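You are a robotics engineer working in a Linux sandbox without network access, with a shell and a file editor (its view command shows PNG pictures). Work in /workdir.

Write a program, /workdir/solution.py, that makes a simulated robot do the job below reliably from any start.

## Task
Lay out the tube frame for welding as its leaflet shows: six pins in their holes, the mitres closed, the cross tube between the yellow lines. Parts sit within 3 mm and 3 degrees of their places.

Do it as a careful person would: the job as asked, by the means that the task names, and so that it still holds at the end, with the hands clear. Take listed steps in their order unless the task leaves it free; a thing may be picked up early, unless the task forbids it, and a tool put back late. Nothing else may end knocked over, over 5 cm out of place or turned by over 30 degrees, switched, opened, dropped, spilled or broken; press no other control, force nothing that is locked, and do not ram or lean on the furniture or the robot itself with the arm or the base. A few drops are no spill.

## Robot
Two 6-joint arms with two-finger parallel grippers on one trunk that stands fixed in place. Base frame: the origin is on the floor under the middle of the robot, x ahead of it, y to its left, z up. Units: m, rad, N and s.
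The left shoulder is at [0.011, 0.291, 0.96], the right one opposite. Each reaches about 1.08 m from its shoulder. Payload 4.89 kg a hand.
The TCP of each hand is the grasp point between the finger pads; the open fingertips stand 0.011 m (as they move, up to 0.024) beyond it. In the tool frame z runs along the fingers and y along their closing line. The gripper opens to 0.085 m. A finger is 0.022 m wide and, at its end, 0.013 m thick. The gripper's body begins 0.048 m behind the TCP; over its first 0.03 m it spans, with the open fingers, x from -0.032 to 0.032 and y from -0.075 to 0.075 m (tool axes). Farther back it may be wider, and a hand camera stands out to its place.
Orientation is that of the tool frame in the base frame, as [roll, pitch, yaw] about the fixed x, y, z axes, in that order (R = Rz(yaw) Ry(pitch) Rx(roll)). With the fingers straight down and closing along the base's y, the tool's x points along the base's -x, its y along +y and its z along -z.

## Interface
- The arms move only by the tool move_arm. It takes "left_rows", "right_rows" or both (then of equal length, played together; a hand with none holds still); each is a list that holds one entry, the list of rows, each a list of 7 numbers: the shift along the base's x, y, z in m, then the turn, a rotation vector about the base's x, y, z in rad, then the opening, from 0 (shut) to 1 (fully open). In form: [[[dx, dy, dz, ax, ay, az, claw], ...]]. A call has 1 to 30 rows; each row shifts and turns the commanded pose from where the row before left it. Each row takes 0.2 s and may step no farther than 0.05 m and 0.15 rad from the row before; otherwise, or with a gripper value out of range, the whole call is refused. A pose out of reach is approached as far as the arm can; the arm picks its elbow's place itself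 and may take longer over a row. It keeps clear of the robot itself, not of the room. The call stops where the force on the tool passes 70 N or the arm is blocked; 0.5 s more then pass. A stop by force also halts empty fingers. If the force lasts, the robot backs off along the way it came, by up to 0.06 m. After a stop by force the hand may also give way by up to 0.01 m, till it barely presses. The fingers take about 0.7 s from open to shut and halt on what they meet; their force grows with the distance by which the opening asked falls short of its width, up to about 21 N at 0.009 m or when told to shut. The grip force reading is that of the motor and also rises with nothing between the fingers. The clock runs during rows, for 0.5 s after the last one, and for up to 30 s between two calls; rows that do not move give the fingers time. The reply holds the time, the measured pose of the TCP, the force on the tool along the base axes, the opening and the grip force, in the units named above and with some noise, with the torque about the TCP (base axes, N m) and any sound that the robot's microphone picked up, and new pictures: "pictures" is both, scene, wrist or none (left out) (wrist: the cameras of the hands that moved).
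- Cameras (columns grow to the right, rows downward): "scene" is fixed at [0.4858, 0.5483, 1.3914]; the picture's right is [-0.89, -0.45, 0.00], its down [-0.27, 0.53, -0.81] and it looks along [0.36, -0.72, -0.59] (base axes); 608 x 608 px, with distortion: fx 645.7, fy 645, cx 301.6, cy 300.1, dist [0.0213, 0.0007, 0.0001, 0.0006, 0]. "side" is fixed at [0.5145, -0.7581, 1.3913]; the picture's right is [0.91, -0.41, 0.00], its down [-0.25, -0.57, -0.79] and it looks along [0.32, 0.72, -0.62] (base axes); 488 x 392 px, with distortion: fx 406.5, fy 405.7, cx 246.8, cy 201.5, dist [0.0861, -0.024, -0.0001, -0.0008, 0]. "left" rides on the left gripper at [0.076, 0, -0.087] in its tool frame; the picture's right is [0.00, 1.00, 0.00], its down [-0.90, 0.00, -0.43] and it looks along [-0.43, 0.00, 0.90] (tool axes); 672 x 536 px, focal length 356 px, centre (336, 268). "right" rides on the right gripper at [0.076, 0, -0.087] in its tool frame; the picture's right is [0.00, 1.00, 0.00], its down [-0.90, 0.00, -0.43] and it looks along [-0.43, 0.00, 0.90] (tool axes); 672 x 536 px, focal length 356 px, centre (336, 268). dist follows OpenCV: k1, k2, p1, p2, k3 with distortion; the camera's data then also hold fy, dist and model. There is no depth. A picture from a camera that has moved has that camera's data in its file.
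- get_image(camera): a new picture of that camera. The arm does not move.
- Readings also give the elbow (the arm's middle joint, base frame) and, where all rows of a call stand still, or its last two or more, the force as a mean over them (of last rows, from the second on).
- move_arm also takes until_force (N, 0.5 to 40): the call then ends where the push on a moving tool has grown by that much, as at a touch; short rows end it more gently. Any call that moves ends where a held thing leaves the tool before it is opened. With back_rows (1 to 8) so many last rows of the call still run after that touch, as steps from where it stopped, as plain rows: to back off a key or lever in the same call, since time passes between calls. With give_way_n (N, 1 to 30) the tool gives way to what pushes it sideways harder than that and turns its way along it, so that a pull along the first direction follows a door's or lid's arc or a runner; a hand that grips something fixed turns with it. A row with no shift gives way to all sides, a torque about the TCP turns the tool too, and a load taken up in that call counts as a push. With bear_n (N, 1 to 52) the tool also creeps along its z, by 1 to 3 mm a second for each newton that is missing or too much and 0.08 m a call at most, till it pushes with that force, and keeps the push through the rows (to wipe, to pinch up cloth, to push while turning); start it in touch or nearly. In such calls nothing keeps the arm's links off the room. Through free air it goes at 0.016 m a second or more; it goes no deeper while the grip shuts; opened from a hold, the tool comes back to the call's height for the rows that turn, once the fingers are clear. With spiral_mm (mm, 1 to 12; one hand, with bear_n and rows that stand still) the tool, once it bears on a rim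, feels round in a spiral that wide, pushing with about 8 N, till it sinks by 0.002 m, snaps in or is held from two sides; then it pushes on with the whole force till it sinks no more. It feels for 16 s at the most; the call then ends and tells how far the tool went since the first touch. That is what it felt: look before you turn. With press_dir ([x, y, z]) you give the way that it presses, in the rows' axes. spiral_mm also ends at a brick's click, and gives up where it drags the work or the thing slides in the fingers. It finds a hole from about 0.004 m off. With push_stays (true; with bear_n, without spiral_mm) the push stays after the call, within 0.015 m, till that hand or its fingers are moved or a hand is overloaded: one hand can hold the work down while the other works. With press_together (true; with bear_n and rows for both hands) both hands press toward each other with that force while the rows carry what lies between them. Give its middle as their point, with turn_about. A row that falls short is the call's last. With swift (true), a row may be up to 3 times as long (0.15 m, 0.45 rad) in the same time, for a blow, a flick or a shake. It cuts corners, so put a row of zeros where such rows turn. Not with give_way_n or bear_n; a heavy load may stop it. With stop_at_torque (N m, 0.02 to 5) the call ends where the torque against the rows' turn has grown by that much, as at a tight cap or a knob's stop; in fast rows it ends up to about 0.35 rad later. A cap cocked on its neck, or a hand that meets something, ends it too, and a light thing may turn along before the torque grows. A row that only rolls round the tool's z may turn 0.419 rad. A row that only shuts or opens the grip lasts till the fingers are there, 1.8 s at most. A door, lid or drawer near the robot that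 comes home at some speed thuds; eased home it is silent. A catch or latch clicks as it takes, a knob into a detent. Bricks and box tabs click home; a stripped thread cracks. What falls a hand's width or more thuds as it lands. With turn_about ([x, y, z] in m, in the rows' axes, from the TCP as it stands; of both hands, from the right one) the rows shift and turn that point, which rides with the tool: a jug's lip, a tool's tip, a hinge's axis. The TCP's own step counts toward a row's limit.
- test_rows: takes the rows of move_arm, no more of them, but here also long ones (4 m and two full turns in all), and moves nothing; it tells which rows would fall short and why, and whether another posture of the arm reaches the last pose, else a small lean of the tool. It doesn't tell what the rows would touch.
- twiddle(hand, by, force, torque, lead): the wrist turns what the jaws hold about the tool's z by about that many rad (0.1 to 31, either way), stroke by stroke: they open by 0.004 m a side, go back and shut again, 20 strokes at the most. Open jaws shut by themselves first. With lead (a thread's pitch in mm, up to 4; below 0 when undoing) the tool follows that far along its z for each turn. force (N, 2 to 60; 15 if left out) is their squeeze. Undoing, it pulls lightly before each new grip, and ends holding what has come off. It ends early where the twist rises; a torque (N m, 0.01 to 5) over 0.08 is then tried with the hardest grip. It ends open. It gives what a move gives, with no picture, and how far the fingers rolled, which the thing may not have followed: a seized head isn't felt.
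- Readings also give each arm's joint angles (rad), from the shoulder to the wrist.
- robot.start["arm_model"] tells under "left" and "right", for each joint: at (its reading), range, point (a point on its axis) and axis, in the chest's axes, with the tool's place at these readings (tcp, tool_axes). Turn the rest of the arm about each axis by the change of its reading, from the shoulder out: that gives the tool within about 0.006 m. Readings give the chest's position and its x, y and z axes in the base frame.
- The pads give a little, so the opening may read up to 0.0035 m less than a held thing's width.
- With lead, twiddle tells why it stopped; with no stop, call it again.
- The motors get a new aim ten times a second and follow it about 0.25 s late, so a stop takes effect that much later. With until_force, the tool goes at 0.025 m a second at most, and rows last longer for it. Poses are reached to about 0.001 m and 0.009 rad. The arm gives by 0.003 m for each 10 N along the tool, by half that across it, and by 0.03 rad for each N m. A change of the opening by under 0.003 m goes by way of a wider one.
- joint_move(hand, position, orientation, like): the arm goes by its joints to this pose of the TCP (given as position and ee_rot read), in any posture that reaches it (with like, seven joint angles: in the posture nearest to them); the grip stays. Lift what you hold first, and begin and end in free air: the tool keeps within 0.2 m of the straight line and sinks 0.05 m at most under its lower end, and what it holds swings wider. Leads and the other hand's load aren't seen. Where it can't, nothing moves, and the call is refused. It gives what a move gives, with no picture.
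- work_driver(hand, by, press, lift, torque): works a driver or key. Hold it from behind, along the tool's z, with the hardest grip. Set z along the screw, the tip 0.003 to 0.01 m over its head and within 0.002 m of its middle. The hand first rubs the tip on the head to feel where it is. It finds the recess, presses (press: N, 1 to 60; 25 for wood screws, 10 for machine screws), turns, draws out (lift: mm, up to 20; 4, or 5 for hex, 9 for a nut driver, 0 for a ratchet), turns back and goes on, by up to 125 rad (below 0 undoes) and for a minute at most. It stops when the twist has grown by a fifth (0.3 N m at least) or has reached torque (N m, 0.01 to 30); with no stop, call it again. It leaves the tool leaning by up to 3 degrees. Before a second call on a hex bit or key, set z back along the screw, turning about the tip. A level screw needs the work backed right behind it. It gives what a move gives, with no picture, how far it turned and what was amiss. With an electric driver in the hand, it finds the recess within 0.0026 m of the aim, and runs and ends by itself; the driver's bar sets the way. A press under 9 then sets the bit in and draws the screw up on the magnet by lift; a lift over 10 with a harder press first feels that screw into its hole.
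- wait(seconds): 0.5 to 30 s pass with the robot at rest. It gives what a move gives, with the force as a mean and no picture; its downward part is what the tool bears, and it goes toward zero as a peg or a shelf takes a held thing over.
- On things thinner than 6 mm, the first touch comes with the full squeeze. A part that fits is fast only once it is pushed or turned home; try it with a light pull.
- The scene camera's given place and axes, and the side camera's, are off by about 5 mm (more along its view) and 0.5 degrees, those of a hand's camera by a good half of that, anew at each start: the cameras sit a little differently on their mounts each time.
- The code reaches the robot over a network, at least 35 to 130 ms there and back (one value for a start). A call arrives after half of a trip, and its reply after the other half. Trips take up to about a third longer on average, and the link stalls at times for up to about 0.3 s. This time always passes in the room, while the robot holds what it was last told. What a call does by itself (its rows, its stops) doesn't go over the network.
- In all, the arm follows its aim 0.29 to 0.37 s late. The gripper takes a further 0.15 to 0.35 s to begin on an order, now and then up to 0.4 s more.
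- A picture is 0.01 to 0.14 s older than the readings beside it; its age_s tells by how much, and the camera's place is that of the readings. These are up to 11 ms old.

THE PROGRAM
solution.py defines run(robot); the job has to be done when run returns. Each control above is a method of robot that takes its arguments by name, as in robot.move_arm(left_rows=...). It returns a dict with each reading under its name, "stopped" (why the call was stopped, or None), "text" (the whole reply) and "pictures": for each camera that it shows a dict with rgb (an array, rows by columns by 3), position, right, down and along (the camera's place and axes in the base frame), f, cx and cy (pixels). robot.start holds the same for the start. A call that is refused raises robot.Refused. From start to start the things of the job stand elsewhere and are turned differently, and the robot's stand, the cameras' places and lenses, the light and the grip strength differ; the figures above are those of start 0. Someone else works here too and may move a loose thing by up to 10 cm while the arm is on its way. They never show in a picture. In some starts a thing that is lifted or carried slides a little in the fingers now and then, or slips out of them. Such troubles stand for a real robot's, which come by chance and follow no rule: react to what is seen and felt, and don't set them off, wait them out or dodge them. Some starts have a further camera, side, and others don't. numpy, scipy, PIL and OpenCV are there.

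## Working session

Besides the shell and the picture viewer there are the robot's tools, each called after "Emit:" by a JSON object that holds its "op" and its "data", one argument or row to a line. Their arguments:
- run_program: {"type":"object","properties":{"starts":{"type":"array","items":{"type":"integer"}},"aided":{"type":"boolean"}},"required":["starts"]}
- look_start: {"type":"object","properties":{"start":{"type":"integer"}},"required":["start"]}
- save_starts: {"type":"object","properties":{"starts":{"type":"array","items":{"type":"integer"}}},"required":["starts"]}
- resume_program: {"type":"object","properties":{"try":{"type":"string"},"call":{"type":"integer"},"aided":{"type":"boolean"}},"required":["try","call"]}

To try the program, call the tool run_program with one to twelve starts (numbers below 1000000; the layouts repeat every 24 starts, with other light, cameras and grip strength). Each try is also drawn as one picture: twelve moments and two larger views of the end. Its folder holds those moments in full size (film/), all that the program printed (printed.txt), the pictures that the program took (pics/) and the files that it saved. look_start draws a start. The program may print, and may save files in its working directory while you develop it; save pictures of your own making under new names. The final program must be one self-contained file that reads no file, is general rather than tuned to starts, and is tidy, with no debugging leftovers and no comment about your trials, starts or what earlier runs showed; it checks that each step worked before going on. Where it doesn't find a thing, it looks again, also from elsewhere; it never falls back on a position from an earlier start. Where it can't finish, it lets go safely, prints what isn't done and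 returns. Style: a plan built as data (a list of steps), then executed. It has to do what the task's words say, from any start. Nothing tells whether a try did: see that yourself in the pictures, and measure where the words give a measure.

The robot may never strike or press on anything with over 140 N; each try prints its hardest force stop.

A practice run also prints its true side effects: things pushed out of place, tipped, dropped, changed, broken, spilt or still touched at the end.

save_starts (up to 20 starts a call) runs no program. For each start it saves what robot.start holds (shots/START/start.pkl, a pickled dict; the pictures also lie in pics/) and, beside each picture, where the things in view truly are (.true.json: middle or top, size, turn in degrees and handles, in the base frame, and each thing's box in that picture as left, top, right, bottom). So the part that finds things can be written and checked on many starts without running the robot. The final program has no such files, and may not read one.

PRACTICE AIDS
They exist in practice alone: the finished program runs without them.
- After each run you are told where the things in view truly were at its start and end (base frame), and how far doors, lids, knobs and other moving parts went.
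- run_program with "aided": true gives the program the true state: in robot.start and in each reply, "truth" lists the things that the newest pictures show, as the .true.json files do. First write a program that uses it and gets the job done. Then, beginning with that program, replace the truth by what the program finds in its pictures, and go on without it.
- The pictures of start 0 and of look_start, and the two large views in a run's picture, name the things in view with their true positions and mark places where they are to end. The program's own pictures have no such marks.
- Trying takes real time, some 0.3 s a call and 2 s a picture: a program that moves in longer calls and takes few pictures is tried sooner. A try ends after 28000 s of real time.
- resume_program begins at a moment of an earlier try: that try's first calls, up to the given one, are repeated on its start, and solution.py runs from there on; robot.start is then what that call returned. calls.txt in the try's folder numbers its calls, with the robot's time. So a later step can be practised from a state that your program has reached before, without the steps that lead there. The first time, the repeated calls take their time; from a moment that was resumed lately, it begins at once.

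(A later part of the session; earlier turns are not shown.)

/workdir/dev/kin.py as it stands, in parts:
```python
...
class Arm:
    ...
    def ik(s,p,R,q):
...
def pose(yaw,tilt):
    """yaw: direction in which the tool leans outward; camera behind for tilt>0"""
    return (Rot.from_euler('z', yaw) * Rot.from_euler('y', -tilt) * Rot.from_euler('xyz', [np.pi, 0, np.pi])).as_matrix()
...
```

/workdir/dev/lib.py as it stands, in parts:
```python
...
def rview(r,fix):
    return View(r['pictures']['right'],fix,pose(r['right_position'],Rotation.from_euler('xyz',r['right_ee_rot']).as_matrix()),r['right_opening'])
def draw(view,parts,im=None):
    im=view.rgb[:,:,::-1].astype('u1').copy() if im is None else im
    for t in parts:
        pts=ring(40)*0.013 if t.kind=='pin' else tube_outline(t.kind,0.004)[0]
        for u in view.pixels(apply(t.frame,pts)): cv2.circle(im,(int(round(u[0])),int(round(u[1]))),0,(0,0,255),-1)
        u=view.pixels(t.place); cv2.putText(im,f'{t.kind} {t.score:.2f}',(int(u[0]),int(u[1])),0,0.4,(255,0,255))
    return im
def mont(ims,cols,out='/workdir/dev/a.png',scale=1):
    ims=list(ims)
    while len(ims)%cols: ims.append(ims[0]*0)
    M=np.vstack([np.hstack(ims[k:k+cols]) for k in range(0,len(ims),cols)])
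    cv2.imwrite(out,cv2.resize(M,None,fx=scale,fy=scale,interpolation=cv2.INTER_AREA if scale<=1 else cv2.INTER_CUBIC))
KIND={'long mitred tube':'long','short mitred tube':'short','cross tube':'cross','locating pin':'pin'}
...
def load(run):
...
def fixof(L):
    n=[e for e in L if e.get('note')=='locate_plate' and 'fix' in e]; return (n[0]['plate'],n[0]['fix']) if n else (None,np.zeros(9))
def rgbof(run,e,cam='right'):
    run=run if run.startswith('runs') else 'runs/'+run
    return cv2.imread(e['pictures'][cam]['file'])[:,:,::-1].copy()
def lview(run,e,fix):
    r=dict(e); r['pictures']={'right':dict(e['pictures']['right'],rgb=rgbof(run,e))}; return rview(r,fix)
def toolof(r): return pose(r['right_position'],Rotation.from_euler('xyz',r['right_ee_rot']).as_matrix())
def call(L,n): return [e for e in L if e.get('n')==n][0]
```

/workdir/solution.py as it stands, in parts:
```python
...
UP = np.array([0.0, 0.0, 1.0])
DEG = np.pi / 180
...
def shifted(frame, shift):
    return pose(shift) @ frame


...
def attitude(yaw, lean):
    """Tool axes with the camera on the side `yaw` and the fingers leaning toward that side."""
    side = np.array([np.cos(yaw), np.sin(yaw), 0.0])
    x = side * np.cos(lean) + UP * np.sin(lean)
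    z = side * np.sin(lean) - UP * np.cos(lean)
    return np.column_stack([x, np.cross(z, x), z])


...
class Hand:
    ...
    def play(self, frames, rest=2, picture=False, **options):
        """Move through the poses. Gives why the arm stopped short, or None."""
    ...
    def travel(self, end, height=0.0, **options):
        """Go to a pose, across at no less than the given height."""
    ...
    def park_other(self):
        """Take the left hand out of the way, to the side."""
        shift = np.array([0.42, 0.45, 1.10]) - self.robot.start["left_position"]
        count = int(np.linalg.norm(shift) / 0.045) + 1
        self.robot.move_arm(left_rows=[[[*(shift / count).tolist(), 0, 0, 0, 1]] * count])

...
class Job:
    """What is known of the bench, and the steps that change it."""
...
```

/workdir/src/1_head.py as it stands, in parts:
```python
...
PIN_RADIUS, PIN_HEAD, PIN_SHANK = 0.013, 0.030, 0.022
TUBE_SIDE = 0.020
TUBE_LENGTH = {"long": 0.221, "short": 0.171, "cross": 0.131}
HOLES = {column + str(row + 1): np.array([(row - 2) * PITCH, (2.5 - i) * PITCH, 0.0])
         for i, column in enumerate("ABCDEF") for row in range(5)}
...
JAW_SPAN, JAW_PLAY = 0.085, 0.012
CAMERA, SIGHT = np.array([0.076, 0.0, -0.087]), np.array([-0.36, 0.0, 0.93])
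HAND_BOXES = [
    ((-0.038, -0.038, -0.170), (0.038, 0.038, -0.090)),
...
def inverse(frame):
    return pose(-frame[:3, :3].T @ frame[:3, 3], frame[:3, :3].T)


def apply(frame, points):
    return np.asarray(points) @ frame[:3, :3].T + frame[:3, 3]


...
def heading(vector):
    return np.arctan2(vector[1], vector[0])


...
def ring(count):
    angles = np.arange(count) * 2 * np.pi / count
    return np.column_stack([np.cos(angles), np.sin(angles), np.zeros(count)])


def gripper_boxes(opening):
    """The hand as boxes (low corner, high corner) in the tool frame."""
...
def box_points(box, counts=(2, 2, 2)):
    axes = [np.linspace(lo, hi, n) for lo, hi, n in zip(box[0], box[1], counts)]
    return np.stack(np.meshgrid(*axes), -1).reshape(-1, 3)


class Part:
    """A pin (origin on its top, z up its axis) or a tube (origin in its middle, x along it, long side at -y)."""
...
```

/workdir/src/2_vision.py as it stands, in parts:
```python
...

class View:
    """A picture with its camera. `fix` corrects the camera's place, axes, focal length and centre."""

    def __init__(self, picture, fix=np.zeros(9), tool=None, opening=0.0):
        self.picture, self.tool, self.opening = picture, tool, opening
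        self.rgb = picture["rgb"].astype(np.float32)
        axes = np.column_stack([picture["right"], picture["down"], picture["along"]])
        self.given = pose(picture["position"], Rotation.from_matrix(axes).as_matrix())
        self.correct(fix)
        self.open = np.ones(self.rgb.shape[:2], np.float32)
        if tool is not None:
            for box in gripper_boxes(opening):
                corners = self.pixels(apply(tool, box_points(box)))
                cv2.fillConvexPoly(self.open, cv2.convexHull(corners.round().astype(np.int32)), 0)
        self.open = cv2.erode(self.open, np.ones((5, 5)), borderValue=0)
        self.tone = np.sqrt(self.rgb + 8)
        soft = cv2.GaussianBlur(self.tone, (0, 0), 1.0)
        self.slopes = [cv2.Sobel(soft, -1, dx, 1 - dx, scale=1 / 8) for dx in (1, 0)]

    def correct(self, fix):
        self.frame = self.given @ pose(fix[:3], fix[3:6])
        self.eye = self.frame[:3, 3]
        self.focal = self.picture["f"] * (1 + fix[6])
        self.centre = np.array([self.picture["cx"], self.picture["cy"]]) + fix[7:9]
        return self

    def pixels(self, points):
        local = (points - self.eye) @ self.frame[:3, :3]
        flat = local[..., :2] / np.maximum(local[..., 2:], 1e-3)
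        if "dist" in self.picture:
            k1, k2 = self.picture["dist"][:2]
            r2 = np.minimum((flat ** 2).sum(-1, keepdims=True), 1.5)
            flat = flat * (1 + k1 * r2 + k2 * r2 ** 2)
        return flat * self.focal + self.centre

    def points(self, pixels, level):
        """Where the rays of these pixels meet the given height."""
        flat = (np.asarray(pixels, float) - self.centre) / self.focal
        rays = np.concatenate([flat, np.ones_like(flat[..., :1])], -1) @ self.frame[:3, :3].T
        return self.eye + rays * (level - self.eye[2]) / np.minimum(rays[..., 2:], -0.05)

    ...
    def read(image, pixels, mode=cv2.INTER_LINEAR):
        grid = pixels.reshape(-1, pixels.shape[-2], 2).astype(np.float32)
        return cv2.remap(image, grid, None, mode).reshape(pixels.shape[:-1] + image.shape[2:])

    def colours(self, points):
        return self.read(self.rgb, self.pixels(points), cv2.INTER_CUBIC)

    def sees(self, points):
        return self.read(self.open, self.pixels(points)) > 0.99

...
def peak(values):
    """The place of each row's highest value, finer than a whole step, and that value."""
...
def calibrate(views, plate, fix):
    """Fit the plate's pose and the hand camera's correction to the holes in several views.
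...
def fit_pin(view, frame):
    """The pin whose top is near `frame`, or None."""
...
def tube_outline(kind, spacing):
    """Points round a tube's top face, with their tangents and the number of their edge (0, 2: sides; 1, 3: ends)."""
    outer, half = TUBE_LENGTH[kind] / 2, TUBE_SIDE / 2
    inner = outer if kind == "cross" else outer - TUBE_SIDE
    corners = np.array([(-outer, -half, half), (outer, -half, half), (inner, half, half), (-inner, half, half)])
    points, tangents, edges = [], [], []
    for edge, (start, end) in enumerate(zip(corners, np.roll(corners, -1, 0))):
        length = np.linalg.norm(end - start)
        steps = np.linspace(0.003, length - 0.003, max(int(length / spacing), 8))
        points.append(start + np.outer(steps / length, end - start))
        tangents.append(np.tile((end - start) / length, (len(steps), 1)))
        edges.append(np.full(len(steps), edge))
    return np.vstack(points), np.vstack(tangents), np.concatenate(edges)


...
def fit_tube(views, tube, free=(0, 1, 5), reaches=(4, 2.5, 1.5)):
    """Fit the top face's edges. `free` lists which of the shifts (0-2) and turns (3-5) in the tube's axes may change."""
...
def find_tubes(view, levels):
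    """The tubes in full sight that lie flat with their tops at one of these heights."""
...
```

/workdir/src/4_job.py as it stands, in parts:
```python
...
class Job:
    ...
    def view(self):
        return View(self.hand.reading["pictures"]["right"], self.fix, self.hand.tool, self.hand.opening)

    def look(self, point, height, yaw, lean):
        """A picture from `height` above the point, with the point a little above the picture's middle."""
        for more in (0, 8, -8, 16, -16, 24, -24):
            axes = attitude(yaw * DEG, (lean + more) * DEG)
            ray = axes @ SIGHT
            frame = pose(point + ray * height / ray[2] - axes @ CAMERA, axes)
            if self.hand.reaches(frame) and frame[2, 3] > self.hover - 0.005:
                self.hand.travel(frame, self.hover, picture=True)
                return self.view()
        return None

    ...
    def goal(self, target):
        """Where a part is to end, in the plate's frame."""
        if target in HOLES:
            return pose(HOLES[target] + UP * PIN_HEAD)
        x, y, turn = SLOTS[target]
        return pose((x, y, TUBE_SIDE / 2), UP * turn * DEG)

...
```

```bash
cd /workdir; cat src/*.py dev/debug.py > solution.py; cat >> solution.py <<'E'

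def _run(robot):
    job=Job(robot); h=job.hand; h.park_other()
    base=pose((0.786,0.085,0.86),attitude(0,24*DEG))
    h.travel(base)
    for i in range(6):
        h.play([shifted(base,UP*0.02)]*2+[base])
    for i in range(6):
        b=shifted(base,(0,0.0004*i,0)); h.play([shifted(b,UP*0.02)]*2+[b])
    for i in range(6):
        b=shifted(base,(0.0004*i,0,0)); h.play([shifted(b,UP*0.02)]*2+[b])
    for i in range(6):
        h.play([shifted(base,UP*0.02)]); h.play([base],until_force=5)
    for i in list(range(14))+list(range(14,0,-1)):
        h.play([shifted(base,(0,0.0003*i,0))])
    for i in list(range(14))+list(range(14,0,-1)):
        h.play([shifted(base,(0.0003*i,0,0))])
    for i in range(8):
        b=shifted(base,(0,0.0004*i,0)); h.play([shifted(b,(-0.003,-0.003,0))]*2+[b])
    for i in range(4): h.play([],rest=10)
    h.play([base])
E
cat > dev/t9.py <<'E'
from lib import *
import kin
st,L=load(sys.argv[1]); arm=kin.Arm(st,'right')
es=[e for e in L if 'right_position' in e]; base=pose((0.786,0.085,0.86),attitude(0,24*DEG))
q0=np.array(es[3]['right_joint angles'])[[0,1,3,4,5,6]]; qb,_=arm.ik(base[:3,3],base[:3,:3],q0)
for e,nx in list(zip(es,es[1:]))[2:]:
    T=toolof(e); A=nx['aim']
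    if A[2,3]>0.87: continue
    qm,_=arm.ik(T[:3,3],T[:3,:3],q0)
    print(e['n'],((A[:2,3]-base[:2,3])*1000).round(1),((T[:3,3]-base[:3,3])*1000).round(1),((qm-qb)*1000).round(0))
E
```

```text
(no output)
```

Emit:
{"op": "run_program", "data": {
  "starts": [0],
  "aided": true
}}

```text
start 0: the program ran to its end; ended at 162 s after 101 calls; force stops 0; side effects: none; picture: runs/009_start0/film.png
truly, at the start (base frame, m): locating pin middle [0.947, -0.066, 0.77], turned -92.0 degrees; locating pin middle [0.945, -0.12, 0.77], turned -92.0 degrees; locating pin middle [0.944, -0.174, 0.77], turned -92.0 degrees; locating pin middle [0.942, -0.228, 0.77], turned -92.0 degrees; locating pin middle [0.94, -0.282, 0.77], turned -92.0 degrees; locating pin middle [0.938, -0.336, 0.77], turned -92.0 degrees; long mitred tube middle [0.785, -0.157, 0.75], turned 172.0 degrees; short mitred tube middle [0.718, -0.232, 0.75], turned 178.0 degrees; short mitred tube middle [0.784, -0.337, 0.75], turned 6.0 degrees; long mitred tube middle [0.843, -0.422, 0.75], turned -3.0 degrees; cross tube middle [0.799, -0.286, 0.75], turned 2.0 degrees
truly, at the end (base frame, m): locating pin middle [0.947, -0.066, 0.77], turned -92.0 degrees; locating pin middle [0.945, -0.12, 0.77], turned -92.0 degrees; locating pin middle [0.944, -0.174, 0.77], turned -92.0 degrees; locating pin middle [0.942, -0.228, 0.77], turned -92.0 degrees; locating pin middle [0.94, -0.282, 0.77], turned -92.0 degrees; locating pin middle [0.938, -0.336, 0.77], turned -92.0 degrees; long mitred tube middle [0.785, -0.157, 0.75], turned 172.0 degrees; short mitred tube middle [0.718, -0.232, 0.75], turned 178.0 degrees; short mitred tube middle [0.784, -0.337, 0.75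], turned 6.0 degrees; long mitred tube middle [0.843, -0.422, 0.75], turned -3.0 degrees; cross tube middle [0.799, -0.286, 0.75], turned 2.0 degrees; new roll middle [0.766, 0.405, 0.758], turned -90.0 degrees; roll board middle [0.801, 0.405, 0.75], turned -90.0 degrees; new roll middle [0.846, 0.405, 0.758], turned -90.0 degrees; black pin block middle [0.943, -0.201, 0.753], turned -92.0 degrees; leaflet middle [1.143, -0.046, 0.873], turned -87.0 degrees
```

```bash
cd /workdir; python3 dev/t9.py 009_start0
```

```text
3 [0. 0.] [ 1.8  0.9 -0.6] [  0.   6. -10.  -4.   1.   0.]
4 [0. 0.] [1.  0.6 0.5] [ 0.  2. -6. -4.  1.  0.]
5 [0. 0.] [ 0.7  0.4 -1.1] [ 0.  3. -4. -0.  1.  0.]
6 [0. 0.] [ 1.2  0.6 -0.7] [ 0.  4. -6. -2.  1.  0.]
7 [0. 0.] [ 1.2  0.  -0.1] [-1.  3. -5. -2.  0. -1.]
8 [0. 0.] [1.4 0.3 0.9] [-0.  2. -7. -5.  0. -0.]
9 [0. 0.] [ 2.1 -0.7  0.1] [-2.  3. -6. -3. -0. -2.]
10 [0.  0.4] [ 1.2  1.1 -0.4] [ 1.  5. -8. -4.  1.  1.]
11 [0.  0.8] [ 1.7  0.6 -0.7] [-0.  5. -8. -3.  1. -0.]
12 [0.  1.2] [ 1.8  1.9 -0.6] [  1.   7. -13.  -6.   1.   1.]
13 [0.  1.6] [ 1.1  2.9 -0.1] [  3.   7. -13.  -7.   2.   3.]
14 [0. 2.] [0.3 2.6 0.2] [  3.   4. -10.  -6.   2.   3.]
15 [0. 0.] [ 1.2 -0.2 -0.3] [-1.  3. -4. -2.  0. -1.]
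16 [0.4 0. ] [ 2.   0.3 -1.3] [-1.  6. -8. -2.  0. -1.]
17 [0.8 0. ] [ 2.6  0.5 -1.7] [ -1.   8. -11.  -3.   0.  -1.]
18 [1.2 0. ] [2.7 0.8 0. ] [ -1.   7. -13.  -7.   0.  -1.]
19 [1.6 0. ] [ 2.6 -1.9 -0.5] [-4.  3. -4. -1. -1. -3.]
20 [2. 0.] [ 4.1 -0.9  0.2] [ -3.   7. -14.  -6.  -1.  -3.]
22 [0. 0.] [ 2.2 -0.2  0.1] [-1.  4. -8. -4.  0. -1.]
24 [0. 0.] [ 1.9 -0.2  0.7] [-1.  3. -7. -5.  0. -1.]
26 [0. 0.] [0.6 1.4 0.8] [ 1.  3. -7. -5.  1.  1.]
28 [0. 0.] [ 1.6 -0.9  0.7] [-2.  1. -4. -3. -0. -2.]
30 [0. 0.] [ 2.8 -1.2  1.4] [-3.  2. -8. -6. -0. -3.]
32 [0. 0.] [ 1.3 -1.2  0. ] [-2.  1. -2. -1. -0. -2.]
33 [0. 0.] [ 1.3 -1.2  0.1] [-2.  1. -2. -1. -0. -2.]
34 [0.  0.3] [ 1.3 -1.2  0.1] [-2.  1. -2. -1. -0. -2.]
35 [0.  0.6] [1.7 0.1 0.3] [-1.  3. -7. -4.  0. -1.]
36 [0.  0.9] [1.7 0.1 0.3] [-1.  3. -7. -4.  0. -1.]
37 [0.  1.2] [1.2 1.  0.2] [ 1.  4. -8. -5.  1.  1.]
38 [0.  1.5] [1.2 1.  0.2] [ 1.  4. -8. -5.  1.  1.]
39 [0.  1.8] [0.8 2.  0.3] [  2.   4. -10.  -6.   1.   2.]
40 [0.  2.1] [0.9 2.  0.3] [  2.   5. -10.  -6.   1.   2.]
41 [0.  2.4] [1.4 2.2 0.4] [  2.   6. -13.  -7.   1.   2.]
42 [0.  2.7] [1.  3.6 0.2] [  4.   7. -15.  -9.   2.   3.]
43 [0. 3.] [1.  3.5 0.3] [  3.   7. -15.  -9.   2.   3.]
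44 [0.  3.3] [1.  3.5 0.2] [  3.   7. -15.  -9.   2.   3.]
45 [0.  3.6] [1.5 4.1 0.2] [  4.   9. -19. -11.   2.   4.]
46 [0.  3.9] [1.5 4.1 0.2] [  4.   9. -19. -11.   2.   4.]
47 [0.  4.2] [1.5 4.1 0.2] [  4.   9. -19. -11.   2.   4.]
48 [0.  3.9] [1.5 4.1 0.2] [  4.   9. -19. -11.   2.   4.]
49 [0.  3.6] [1.5 4.1 0.2] [  4.   9. -19. -11.   2.   4.]
50 [0.  3.3] [2.2 3.  0.4] [  2.   9. -18. -10.   1.   2.]
51 [0. 3.] [1.2 2.8 0.5] [  3.   6. -14.  -8.   1.   2.]
52 [0.  2.7] [1.2 2.8 0.5] [  3.   6. -14.  -8.   1.   2.]
53 [0.  2.4] [1.2 2.8 0.5] [  3.   6. -14.  -8.   1.   2.]
54 [0.  2.1] [1.2 2.8 0.5] [  3.   6. -14.  -8.   1.   2.]
55 [0.  1.8] [1.5 1.6 0.6] [  1.   5. -11.  -7.   1.   1.]
56 [0.  1.5] [1.5 1.6 0.5] [  1.   5. -11.  -7.   1.   1.]
57 [0.  1.2] [0.7 1.5 0.4] [ 1.  3. -8. -5.  1.  1.]
58 [0.  0.9] [1.2 0.3 0.6] [-0.  2. -6. -4.  0. -0.]
59 [0.  0.6] [1.2 0.3 0.6] [-0.  2. -6. -4.  0. -0.]
60 [0.  0.3] [1.2 0.3 0.6] [-0.  2. -6. -4.  0. -0.]
61 [0. 0.] [ 1.4 -0.2  0.5] [-1.  2. -5. -3.  0. -1.]
62 [0.3 0. ] [ 1.4 -0.2  0.4] [-1.  2. -5. -3.  0. -1.]
63 [0.6 0. ] [ 1.4 -0.2  0.5] [-1.  2. -5. -3.  0. -1.]
64 [0.9 0. ] [ 1.4 -0.2  0.5] [-1.  2. -5. -3.  0. -1.]
65 [1.2 0. ] [2.1 1.1 0.5] [  0.   5. -12.  -7.   1.   0.]
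66 [1.5 0. ] [2.4 0.4 0.4] [ -1.   5. -11.  -6.   0.  -1.]
67 [1.8 0. ] [2.4 0.4 0.4] [ -1.   5. -11.  -6.   0.  -1.]
68 [2.1 0. ] [ 3.9 -0.2 -0.4] [ -2.   8. -15.  -6.  -0.  -2.]
69 [2.4 0. ] [ 4.7  0.1 -0.5] [ -3.  10. -19.  -8.  -0.  -2.]
70 [2.7 0. ] [ 4.7  0.1 -0.5] [ -3.  10. -19.  -8.  -0.  -2.]
71 [3. 0.] [ 4.6  0.1 -0.5] [ -3.  10. -18.  -8.  -0.  -2.]
72 [3.3 0. ] [ 5.  -0.7 -0.2] [ -4.   9. -17.  -8.  -1.  -3.]
73 [3.6 0. ] [ 4.6  0.2 -0.3] [ -2.  10. -19.  -8.  -0.  -2.]
74 [3.9 0. ] [ 4.9 -0.4  0.5] [ -3.   9. -18.  -9.  -1.  -3.]
75 [4.2 0. ] [ 5.  -0.4  0.5] [ -3.   9. -19.  -9.  -1.  -3.]
76 [3.9 0. ] [ 4.9 -0.4  0.5] [ -3.   9. -18.  -9.  -1.  -3.]
77 [3.6 0. ] [ 5.  -0.4  0.5] [ -3.   9. -19.  -9.  -1.  -3.]
78 [3.3 0. ] [ 4.9 -0.4  1.2] [ -3.   8. -19. -10.  -1.  -3.]
79 [3. 0.] [ 4.9 -0.4  1.2] [ -3.   8. -19. -10.  -1.  -3.]
80 [2.7 0. ] [ 4.1 -0.8  0.5] [ -3.   6. -14.  -7.  -1.  -3.]
81 [2.4 0. ] [ 4.1 -0.8  0.5] [ -3.   6. -14.  -7.  -1.  -3.]
82 [2.1 0. ] [ 4.2 -0.8  0.5] [ -3.   7. -14.  -7.  -1.  -3.]
83 [1.8 0. ] [ 4.1 -0.8  0.5] [ -3.   6. -14.  -7.  -1.  -3.]
84 [1.5 0. ] [ 2.6 -0.3  0.5] [ -2.   4. -10.  -5.  -0.  -2.]
85 [1.2 0. ] [ 2.6 -0.4  0.5] [-2.  4. -9. -5. -0. -2.]
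86 [0.9 0. ] [ 2.6 -0.3  0.5] [ -2.   4. -10.  -5.  -0.  -2.]
87 [0.6 0. ] [2.2 0.5 0.4] [ -1.   5. -11.  -6.   0.  -1.]
88 [0.3 0. ] [1.3 0.  0.4] [-1.  2. -6. -3.  0. -1.]
89 [0. 0.] [ 0.5 -0.2  0.5] [-0.  0. -2. -2.  0. -0.]
90 [0.  0.4] [0.7 0.9 0.7] [ 1.  2. -6. -4.  1.  1.]
91 [0.  0.8] [ 0.1  1.3 -0.6] [ 2.  3. -4. -2.  1.  1.]
92 [0.  1.2] [ 1.5  0.8 -0.6] [ 0.  5. -8. -3.  1.  0.]
93 [0.  1.6] [1.4 1.9 0.2] [  1.   6. -12.  -6.   1.   1.]
94 [0. 2.] [1.4 2.  0. ] [  2.   6. -12.  -6.   1.   1.]
95 [0.  2.4] [1.2 1.9 0.6] [  2.   5. -11.  -7.   1.   1.]
96 [0.  2.8] [1.9 2.3 0.6] [  2.   7. -15.  -9.   1.   1.]
97 [0.  2.8] [1.9 2.3 0.6] [  2.   7. -15.  -9.   1.   1.]
98 [0.  2.8] [1.9 2.3 0.6] [  2.   7. -15.  -9.   1.   1.]
99 [0.  2.8] [1.9 2.3 0.6] [  2.   7. -15.  -9.   1.   1.]
100 [0.  2.8] [1.9 2.3 0.6] [  2.   7. -15.  -9.   1.   1.]
```

```bash
cd /workdir
python3 - <<'E'
s=open('/workdir/src/2_vision.py').read()
a=s.index('class View:'); b=s.index('        self.open = cv2.erode')
s=s[:a]+'''class View:
    """A picture from the hand at `tool`. `fix` corrects the camera's place, axes, focal length and centre."""

    def __init__(self, picture, tool, opening, fix):
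        self.picture, self.tool, self.opening = picture, tool, opening
        self.rgb = picture["rgb"].astype(np.float32)
        self.correct(fix)
        self.open = np.ones(self.rgb.shape[:2], np.float32)
        for box in gripper_boxes(opening):
            corners = self.pixels(apply(tool, box_points(box)))
            cv2.fillConvexPoly(self.open, cv2.convexHull(corners.round().astype(np.int32)), 0)
'''+s[b:]
s=s.replace("self.frame = self.given @ pose(fix[:3], fix[3:6])","self.frame = self.tool @ CAMERA @ pose(fix[:3], fix[3:6])")
a=s.index('        flat = local[..., :2]'); b=s.index('    def points(self')
s=s[:a]+'''        return local[..., :2] / np.maximum(local[..., 2:], 1e-3) * self.focal + self.centre

'''+s[b:]
open('/workdir/src/2_vision.py','w').write(s)
s=open('/workdir/src/1_head.py').read()
s=s.replace('''CAMERA, SIGHT = np.array([0.076, 0.0, -0.087]), np.array([-0.36, 0.0, 0.93])
''','''CAMERA = np.array([[0, -0.9024, -0.4309, 0.076], [1, 0, 0, 0], [0, -0.4309, 0.9024, -0.087], [0, 0, 0, 1]])
SIGHT = np.array([-0.36, 0.0, 0.93])
''')
open('/workdir/src/1_head.py','w').write(s)
s=open('/workdir/src/4_job.py').read()
s=s.replace('self.fix, self.hand.tool, self.hand.opening)','self.hand.tool, self.hand.opening, self.fix)').replace("axes @ CAMERA,","axes @ CAMERA[:3, 3],")
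open('/workdir/src/4_job.py','w').write(s)
s=open('/workdir/dev/lib.py').read()
s=s.replace("View(r['pictures']['right'],fix,pose(r['right_position'],Rotation.from_euler('xyz',r['right_ee_rot']).as_matrix()),r['right_opening'])","View(r['pictures']['right'],toolof(r),r['right_opening'],fix)")
open('/workdir/dev/lib.py','w').write(s)
E
cat > dev/t6.py <<'E'
from lib import *
cal={}
for run in sys.argv[1:]:
    st,L=load(run); pl,fix=fixof(L)
    es=[e for e in L if 'n' in e and e['pictures'] and e['n']<=9]
    vs=[lview(run,e,fix) for e in es]
    pl,fix,n,miss=calibrate(vs,pl,np.zeros(9)); cal[run]=(pl,fix)
    print(run,pl[:3,3],heading(pl[:,0]),fix*[1e3,1e3,1e3,1e3,1e3,1e3,1e3,1,1],n,miss)
    for e in L:
        if e.get('note')=='pick' and 'out' in e and e['out']['kind']!='pin':
            es=[x for x in L[:L.index(e)] if 'n' in x and x['pictures']][-3:] if False else None
            i=[k for k,x in enumerate(L) if x is e][0]
            es=[x for x in L[:i] if 'n' in x and x['pictures']][-3:-1]
            for x in es:
                T=toolof(x); t=min([t for t in x['truth'] if t['name'] in KIND],key=lambda t:np.linalg.norm(np.array(t['centre'][:2])-T[:2,3]))
                kind=KIND[t['name']]; v=lview(run,x,fix)
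                tube=fit_tube([v],Part(kind,pose(t['centre'],UP*t['yaw']*DEG)),reaches=(6,4,2.5,1.5))
                pts,tan,ed=tube_outline(kind,0.003); out=np.cross(tan,UP); steps=np.arange(-0.002,0.002,5e-5)
                P=apply(tube.frame,pts[:,None]+steps[:,None]*out[:,None]); prof=v.colours(P)
                sl=np.linalg.norm(ndimage.gaussian_filter1d(prof,3,axis=1,order=1),axis=-1); idx,h=peak(sl)
                off=(steps[0]+idx*5e-5)*1000; ok=v.sees(apply(tube.frame,pts))&(h>0.2)
                print('  ',x['n'],kind,((tube.place-t['centre'])*1000).round(1),[(round(float(np.median(off[ok&(ed==k)])),2) if (ok&(ed==k)).sum()>2 else None) for k in range(4)],round(tube.score,2))
pickle.dump(cal,open('dev/cal008.pkl','wb'))
E
python3 dev/t6.py 008_start9 008_start0 008_start15
```

```text
008_start9 [0.7861 0.085  0.7817] 0.000573804861802565 [-0.8363  2.0189  2.4175 -6.2653  7.1517 -4.8316  0.7392 -0.3177  0.0253] 179 0.10063866111937614
   96 long [-0.3 -0.6  0. ] [-0.24, -0.11, -0.2, -0.59] 0.84
   99 long [-1.3  0.3  0. ] [-0.07, 0.01, -0.55, None] 0.8
   115 short [-0.7  0.4  0. ] [-0.25, -0.85, -0.27, -0.09] 0.81
   118 short [-1.4  0.   0. ] [-0.05, None, -0.64, 0.01] 0.8
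   129 short [-1.   0.4  0. ] [-0.24, -0.12, -0.21, -0.55] 0.85
   132 short [-0.6  0.4  0. ] [-0.06, 0.02, -0.66, None] 0.83
   140 cross [0.5 0.6 0. ] [-0.26, -0.69, -0.24, -0.11] 0.88
   143 cross [ 0.9 -0.2  0. ] [-0.06, None, -0.53, -0.0] 0.79
008_start0 [0.7861 0.085  0.7817] -5.0327390777617745e-05 [ 2.8169  0.5087  2.2792  4.4931 -4.7241 -1.8275  0.106  -0.3323 -0.4551] 189 0.13104680389020018
   89 long [-0.2 -0.9  0. ] [-0.24, -0.06, -0.31, -0.85] 0.83
   92 long [ 0.9 -0.6  0. ] [-0.11, 0.0, -0.45, None] 0.82
   109 short [0.4 0.2 0. ] [-0.54, -0.21, -0.19, -0.27] 0.87
   112 short [1.1 0.7 0. ] [-0.04, None, -0.63, 0.0] 0.8
   124 short [-0.1 -0.2  0. ] [-0.3, -0.1, -0.37, -0.93] 0.84
   127 short [ 0.4 -0.4  0. ] [-0.07, -0.01, -0.48, None] 0.79
   139 cross [ 0.1 -0.3  0. ] [-0.37, -0.94, -0.31, -0.08] 0.83
   142 cross [0.2 0.  0. ] [-0.08, None, -0.64, -0.01] 0.77
008_start15 [0.7861 0.085  0.7816] -0.0017598122317158756 [-3.5246 -0.2518  1.1615  3.4751 -3.0193  2.2627  1.8857  0.0567 -0.361 ] 184 0.12571652629797195
   95 long [0.1 0.3 0. ] [-0.27, -0.05, -0.37, -0.99] 0.77
   98 long [-0.5  0.1  0. ] [-0.05, -0.0, -0.8, None] 0.78
   117 long [-0.1  0.1  0. ] [-0.33, -1.16, -0.4, -0.06] 0.78
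   120 long [-1.6 -0.4  0. ] [-0.07, None, -0.71, 0.01] 0.72
   132 short [-0.2 -0.3  0. ] [-0.55, -0.26, -0.17, -0.26] 0.87
   135 short [0.7 0.  0. ] [-0.16, None, -0.61, 0.01] 0.81
   148 short [-0.1 -0.1  0. ] [-0.34, -0.15, -0.31, -0.71] 0.75
   151 short [-1.  -0.1  0. ] [-0.06, 0.01, -0.68, None] 0.81
   164 cross [ 0.2 -0.8  0. ] [-0.53, -1.01, -0.3, -0.08] 0.84
   167 cross [ 0.2 -0.2  0. ] [-0.83, None, -0.09, 0.02] 0.69
```

```bash
cd /workdir; cat > dev/v2.py <<'E'
from lib import *
# usage: run n1,n2,... [cols scale]
run=sys.argv[1]; st,L=load(run); ns=[int(x) for x in sys.argv[2].split(',')]
ims=[]
for n in ns:
    im=rgbof(run,call(L,n))[:,:,::-1].copy(); cv2.putText(im,str(n),(5,20),0,0.7,(0,0,255),2); ims.append(im)
mont(ims,int(sys.argv[3]) if len(sys.argv)>3 else min(3,len(ims)),scale=float(sys.argv[4]) if len(sys.argv)>4 else 0.8)
E
python3 dev/v2.py 008_start15 95,98,100,148,164,167; python3 dev/log.py 008_start15 108 116;  python3 dev/log.py 008_start15 153 163
```

```text
108 288s g/put/travel [862.1 81.9 878.5] y90 F[-0.3 -0.3 0.1] o32.2 PIC
   # refit  -> long[861.6 80.3 792.8]h90.1/t0.0(0.84)  
   # put long[-6.9 -0.0 18.0]h0.0/t156.0(0.00) row 5 -> None  
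   # lay long row 5 -> None  
109 295s g/pick/travel [760.3 -66.6 878.0] y-67 F[0.4 0.2 0.1] o32.2
110 298s g/pick/travel [722.4 -122.4 877.3] y6 F[0.0 -0.3 0.1] o32.2 PIC
   # refit  -> long[722.8 -121.0 750.8]h-173.8/t0.0(0.85)  
111 300s g/pick/travel [722.4 -122.3 877.3] y6 F[-0.3 -0.2 -0.2] o32.2
112 305s g/pick/travel [723.4 -118.3 785.6] y6 F[0.0 0.2 1.1] o32.2 STOP stopped in row 4 : touch; the 
113 307s g/pick/travel [723.0 -117.7 878.4] y6 F[-0.2 -0.0 0.1] o32.2
   # pick  -> Failed('the fingers met something on their way down')  
114 309s survey/look/travel [646.6 -259.5 1031.0] y-15 F[-0.6 -0.4 0.1] o85.2 PIC
115 315s survey/look/travel [853.0 -148.9 928.3] y-15 F[0.9 0.4 0.2] o85.2 PIC
116 324s survey/look/travel [858.7 -308.9 926.8] y-25 F[0.1 -0.7 -0.0] o85.2 PIC
   # survey  -> None pin[685.2 21.1 796.8]h0.0/t0.0(0.61) short[714.6 -334.4 750.8]h-0.9/t0.0(0.85) short[761.0 -209.6 750.8]h-13.7/t0.0(0.78) long[815.5 -125.7 750.8]h-173.4/t0.0(0.76) cross[807.7 -286.8 750.8]h-175.8/t0.0(0.83) 
153 433s g/put/travel [752.9 -158.0 877.3] y-156 F[0.1 0.1 -1.5] o19.8
154 439s g/put/travel [785.3 -19.4 847.8] y-0 F[0.2 0.1 -1.9] o19.8 PIC <short [3 -1 -20] y0 t0>
   # in_hand  -> short[-6.9 1.3 23.2]h-0.0/t154.7(0.76)  
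   # plate_in  -> [785.4 83.9 782.8]h-0.04  
155 440s g/put/travel [782.6 -19.0 854.0] y-0 F[-0.1 -0.2 -1.9] o19.8
156 442s g/put/trim [781.6 -16.7 851.8] y-0 F[-0.2 0.1 -1.4] o19.8
157 443s g/put/trim [782.1 -15.2 852.3] y-0 F[0.1 0.1 -1.5] o19.8
158 444s g/put/trim [781.3 -15.6 852.7] y-0 F[0.2 -0.1 -1.6] o19.8
159 446s g/put/nudge [781.7 -14.7 831.4] y-0 F[-1.5 -0.1 1.2] o19.8 STOP stopped in row 1 : touch; the  PIC <short [3 -0 -19] y0 t0>
160 448s g/put/nudge [780.4 -14.1 835.3] y-0 F[-0.1 -0.1 -1.6] o19.8 PIC <short [3 0 -19] y0 t0>
161 449s g/put/nudge [781.0 -14.1 831.4] y-0 F[-1.9 -0.7 0.8] o19.8 STOP stopped in row 1 : touch; the  PIC <short [3 0 -19] y0 t0>
162 452s g/put/set_jaws [781.0 -14.2 831.5] y-0 F[-0.0 -0.0 -0.0] o32.4
163 453s g/put/travel [781.2 -14.2 877.9] y-0 F[0.0 0.1 0.1] o32.4 PIC
   # refit  -> None  
   # put short[-6.4 -0.0 18.0]h0.0/t156.0(0.00) column F -> None  
   # lay short column F -> None  
```

View /workdir/dev/a.png

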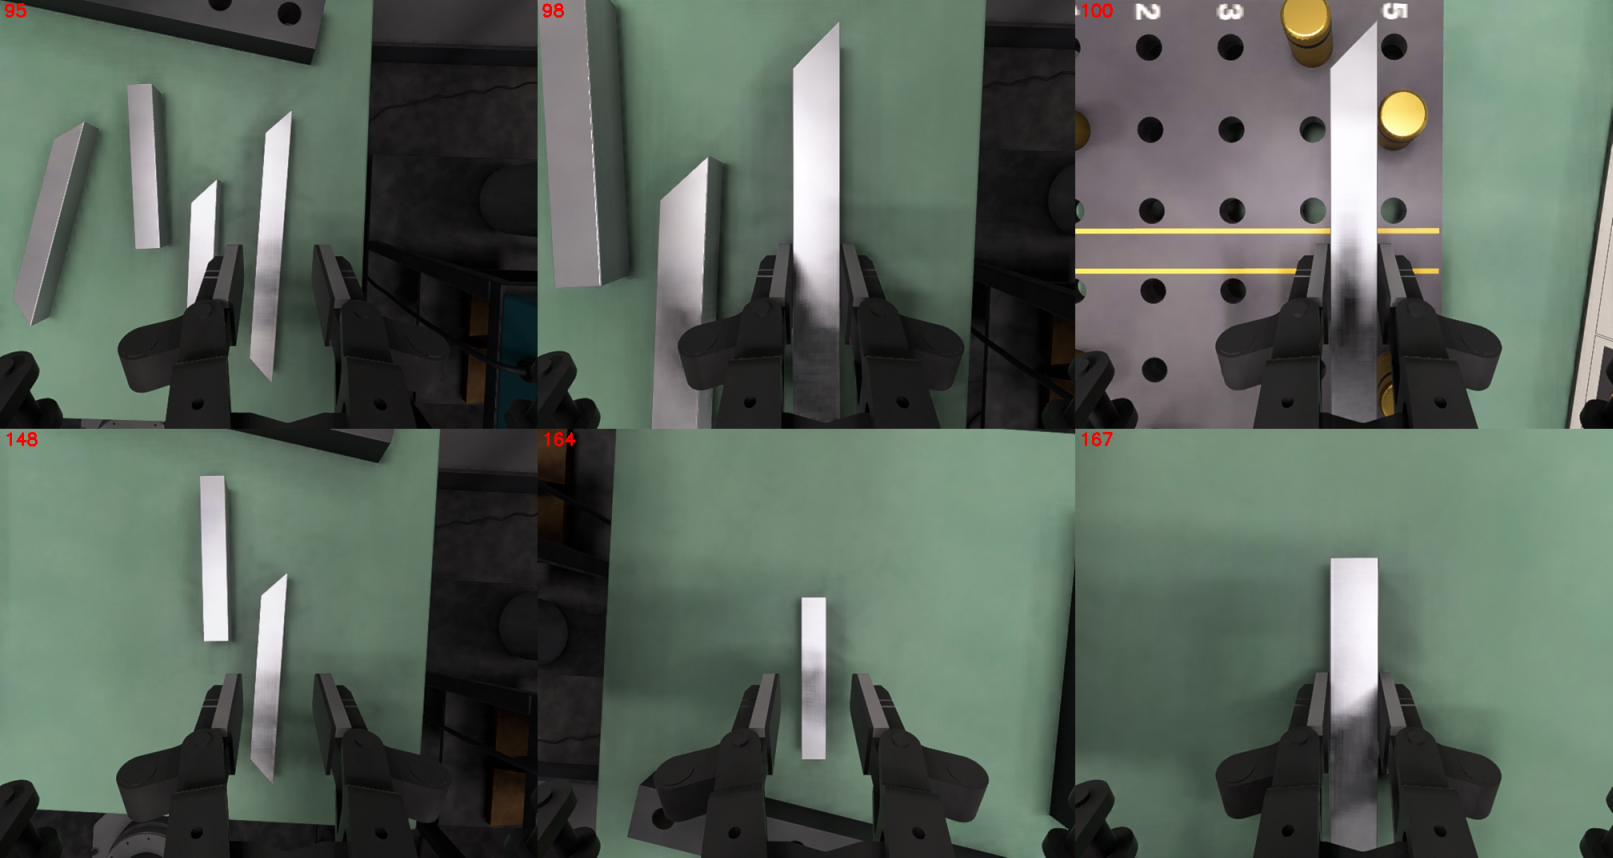

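```bash
cd /workdir; python3 - <<'E'
s=open('/workdir/src/2_vision.py').read()
s=s.replace('''    outer, half = TUBE_LENGTH[kind] / 2, TUBE_SIDE / 2
    inner = outer if kind == "cross" else outer - TUBE_SIDE
    corners = np.array([(-outer, -half, half), (outer, -half, half), (inner, half, half), (-inner, half, half)])
''','''    half, top = TUBE_SIDE / 2 - TUBE_BEVEL, TUBE_SIDE / 2
    slant = 0 if kind == "cross" else 1
    middle = TUBE_LENGTH[kind] / 2 - slant * top - 1.6 * TUBE_BEVEL * np.hypot(1, slant)
    outer, inner = middle + slant * half, middle - slant * half
    corners = np.array([(-outer, -half, top), (outer, -half, top), (inner, half, top), (-inner, half, top)])
''')
open('/workdir/src/2_vision.py','w').write(s)
s=open('/workdir/src/1_head.py').read()
s=s.replace("TUBE_SIDE = 0.020","TUBE_SIDE, TUBE_BEVEL = 0.020, 0.0003")
open('/workdir/src/1_head.py','w').write(s)
E
cat > dev/t10.py <<'E'
from lib import *
cal=pickle.load(open('dev/cal008.pkl','rb')); ims=[]
for run,ns in (('008_start0',(10,11,12)),('008_start9',(10,106,107))):
    st,L=load(run); pl,fix=cal[run]
    for n in ns:
        v=lview(run,call(L,n),fix); im=draw(v,find_tubes(v,[0.7597])); im[v.open<0.5]=im[v.open<0.5]//2+np.array([60,0,0],'u1'); ims.append(im)
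mont(ims,3,scale=0.8)
E
python3 dev/t10.py
```

```text
(no output)
```

View /workdir/dev/a.png

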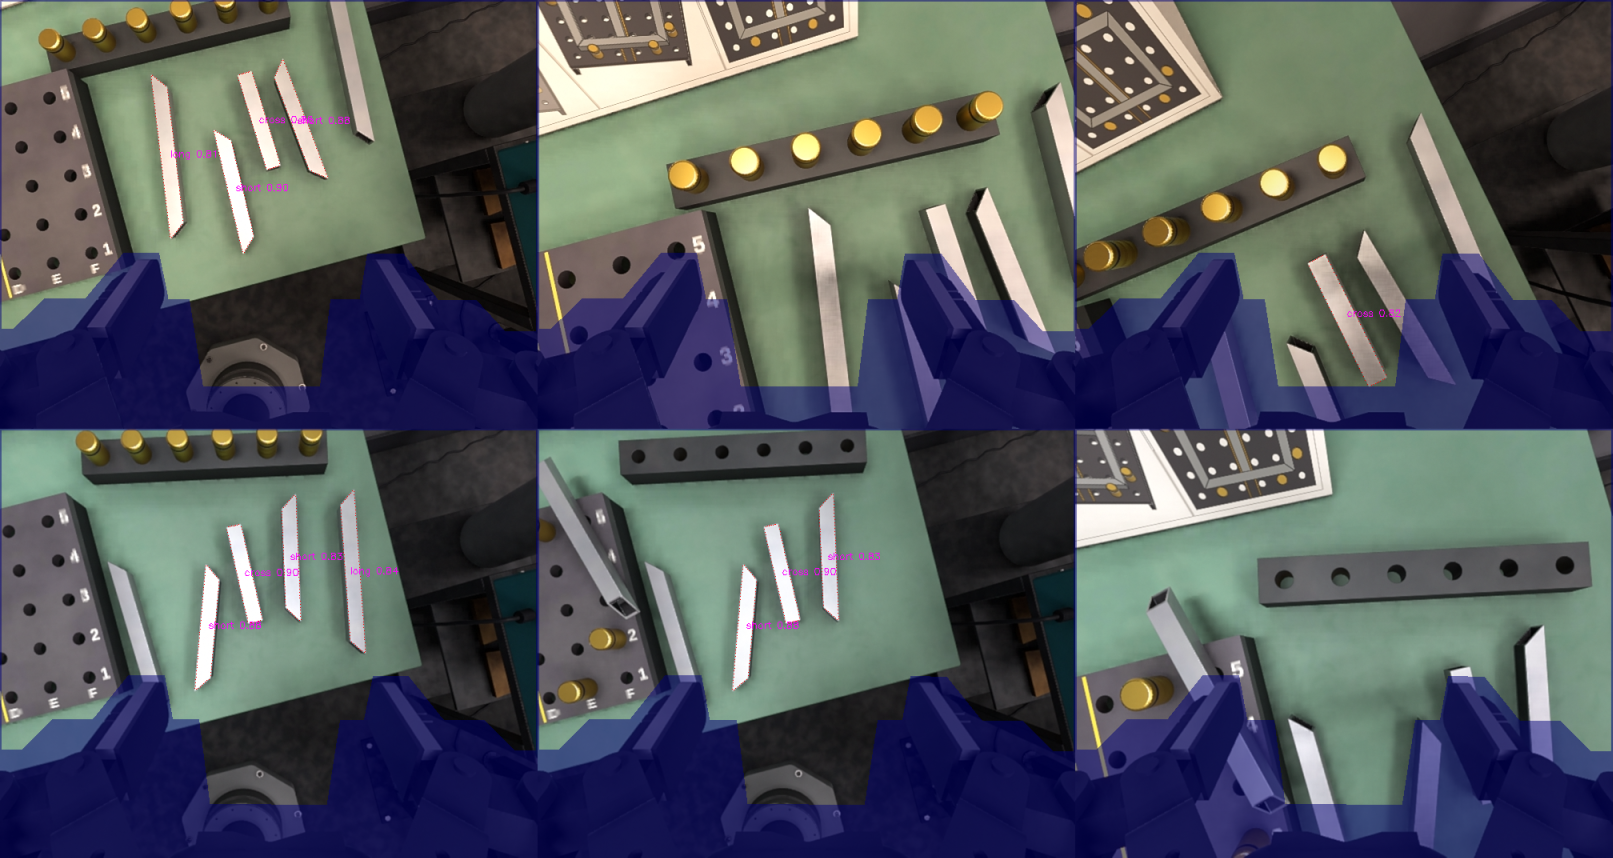

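```bash
cd /workdir; cat > dev/t11.py <<'E'
from lib import *
cal=pickle.load(open('dev/cal008.pkl','rb')); ims=[]
for run in cal:
    st,L=load(run); pl,fix=cal[run]
    for i,e in enumerate(L):
        if e.get('note')=='put' and e['args'][1] in HOLES:
            es=[x for x in L[:i] if 'n' in x and x['pictures']][-2:]; goal=pl@pose(HOLES[e['args'][1]]+UP*0.03); s=''
            for x in es:
                v=lview(run,x,fix); p=fit_pin(v,goal)
                s+=f" {((p.place-goal[:3,3])*1000).round(2)[:2]} r{p.radius*1000:.2f} s{p.score:.2f} intool{(apply(inverse(v.tool),p.place)*1000).round(1)} F{x.get('right_mean force',x['right_wrist_force'])}" if p else ' None'
                if p and len(ims)<8:
                    u=v.pixels(p.place).round().astype(int); im=v.rgb[:,:,::-1].astype('u1')[u[1]-55:u[1]+55,u[0]-55:u[0]+55]; im=cv2.resize(im,None,fx=3.5,fy=3.5,interpolation=cv2.INTER_CUBIC)
                    for q in v.pixels(apply(p.frame,ring(24)*p.radius)): cv2.circle(im,tuple(((q-u+55+0.5)*3.5).astype(int)),1,(0,0,255),-1)
                    if e['args'][1] in ('B5','E1'): ims.append(im)
            print(run[4:],e['args'][1],s)
mont(ims,4)
E
python3 dev/t11.py
```

```text
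start9 B5  [ 0.42 -0.72] r11.28 s0.72 intool[2.  0.3 1.2] F[-5.45, 0.11, 4.28] [ 0.26 -0.45] r11.15 s0.83 intool[-38.   -1.   56.6] F[-0.42, -0.09, 0.12]
start9 A4  [0.49 0.24] r11.21 s0.72 intool[-2.   0.1  1.9] F[-2.29, -0.58, 1.77] [0.36 0.21] r11.17 s0.92 intool[-38.8  -0.2  56.3] F[-0.12, -0.2, -0.02]
start9 E5  [ 0.28 -0.7 ] r11.25 s0.75 intool[-2.3  0.4  1.8] F[-0.51, -1.19, 3.59] [ 0.22 -0.16] r11.37 s0.94 intool[-38.7   2.7  55.2] F[-0.01, 0.21, 0.31]
start9 B1  [0.58 0.09] r11.35 s0.75 intool[0.1 0.4 2.1] F[-1.51, -1.63, 3.31] [ 0.23 -0.  ] r11.51 s0.83 intool[-36.7  -0.3  55. ] F[-0.04, -0.25, -0.03]
start9 F2  [0.27 0.  ] r11.18 s0.69 intool[0.6 0.2 1.9] F[0.1, 0.6, -1.0] [ 0.27 -0.2 ] r11.47 s0.86 intool[-36.5   0.2  56.1] F[-0.01, -0.06, 0.01]
start9 E1  [-0.09  0.04] r11.33 s0.72 intool[-0.9  0.4  0.9] F[0.1, -1.2, -0.2] [-0.15 -0.03] r11.48 s0.92 intool[-37.5  -0.6  53. ] F[-0.2, -0.16, 0.1]
start0 B5  None [ 0.21 -0.34] r11.39 s0.81 intool[-36.3   1.3  54.8] F[0.32, -0.11, 0.16]
start0 A4  [-0.38 -0.44] r11.25 s0.72 intool[0.1 0.2 1.6] F[2.29, 1.11, 3.72] [-0.29 -0.57] r11.34 s0.86 intool[-37.7   0.3  54.8] F[0.0, -0.13, 0.23]
start0 E5  [ 0.4  -0.15] r11.16 s0.72 intool[2.1 0.4 1.9] F[-2.26, -0.45, 2.83] [ 0.28 -0.42] r11.35 s0.97 intool[-35.7   0.3  55.2] F[-0.2, -0.05, 0.1]
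start0 B1  [-0.33 -0.14] r11.31 s0.69 intool[-0.6  0.5  1.5] F[2.37, -0.22, 1.99] [-0.19 -0.17] r11.54 s0.83 intool[-40.    0.6  55.3] F[-0.26, 0.1, 0.04]
start0 F2  [0.23 0.11] r11.20 s0.72 intool[-1.2  0.2  2.4] F[-1.2, -1.1, 3.12] [ 0.28 -0.29] r11.43 s0.92 intool[-37.5   0.1  53.8] F[-0.37, 0.03, 0.16]
start0 E1  [0.12 0.04] r11.25 s0.61 intool[-0.7  0.5  2.7] F[-0.05, -2.03, 4.58] [-0.26 -0.05] r11.47 s1.00 intool[-37.5   0.1  55.7] F[-0.62, -0.03, 0.36]
start15 B5  [-0.15 -0.37] r11.08 s0.75 intool[-2.4  0.1  2.3] F[-0.74, -1.02, 4.97] [-0.36 -0.29] r11.04 s0.94 intool[-39.    0.8  54.8] F[-0.23, -0.25, -0.23]
start15 A4  [-0.37  0.18] r11.21 s0.78 intool[-0.1  0.2  4.2] F[0.09, -2.38, 1.98] [-0.41  0.32] r11.19 s1.00 intool[-34.2  -0.3  56.4] F[-0.15, -0.03, 0.21]
start15 E5  [ 0.43 -0.59] r11.24 s0.81 intool[-0.6  0.4  4.8] F[1.1, 0.4, 0.0] [ 0.24 -0.47] r11.25 s1.00 intool[-34.5   1.1  56.7] F[-0.26, -0.12, 0.35]
start15 B1  [-0.04 -1.2 ] r11.26 s0.72 intool[-1.9  0.3 -0.9] F[0.72, 1.85, 1.91] [ 0.44 -0.46] r11.08 s0.83 intool[-39.8  -0.6  52. ] F[-0.05, -0.09, -0.05]
start15 F2  [-0.   -0.47] r11.02 s0.78 intool[-0.9  0.1  0.7] F[3.52, 1.7, 2.98] [-0.17 -0.47] r11.14 s0.81 intool[-37.8   0.9  52.7] F[-0.28, -0.23, 0.27]
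start15 E1  [-0.13 -0.05] r11.25 s0.72 intool[ 1.1  0.4 -0.3] F[0.4, -0.4, -0.3] [-0.25 -0.25] r11.41 s0.94 intool[-38.    0.5  54.2] F[0.09, 0.02, 0.51]
```

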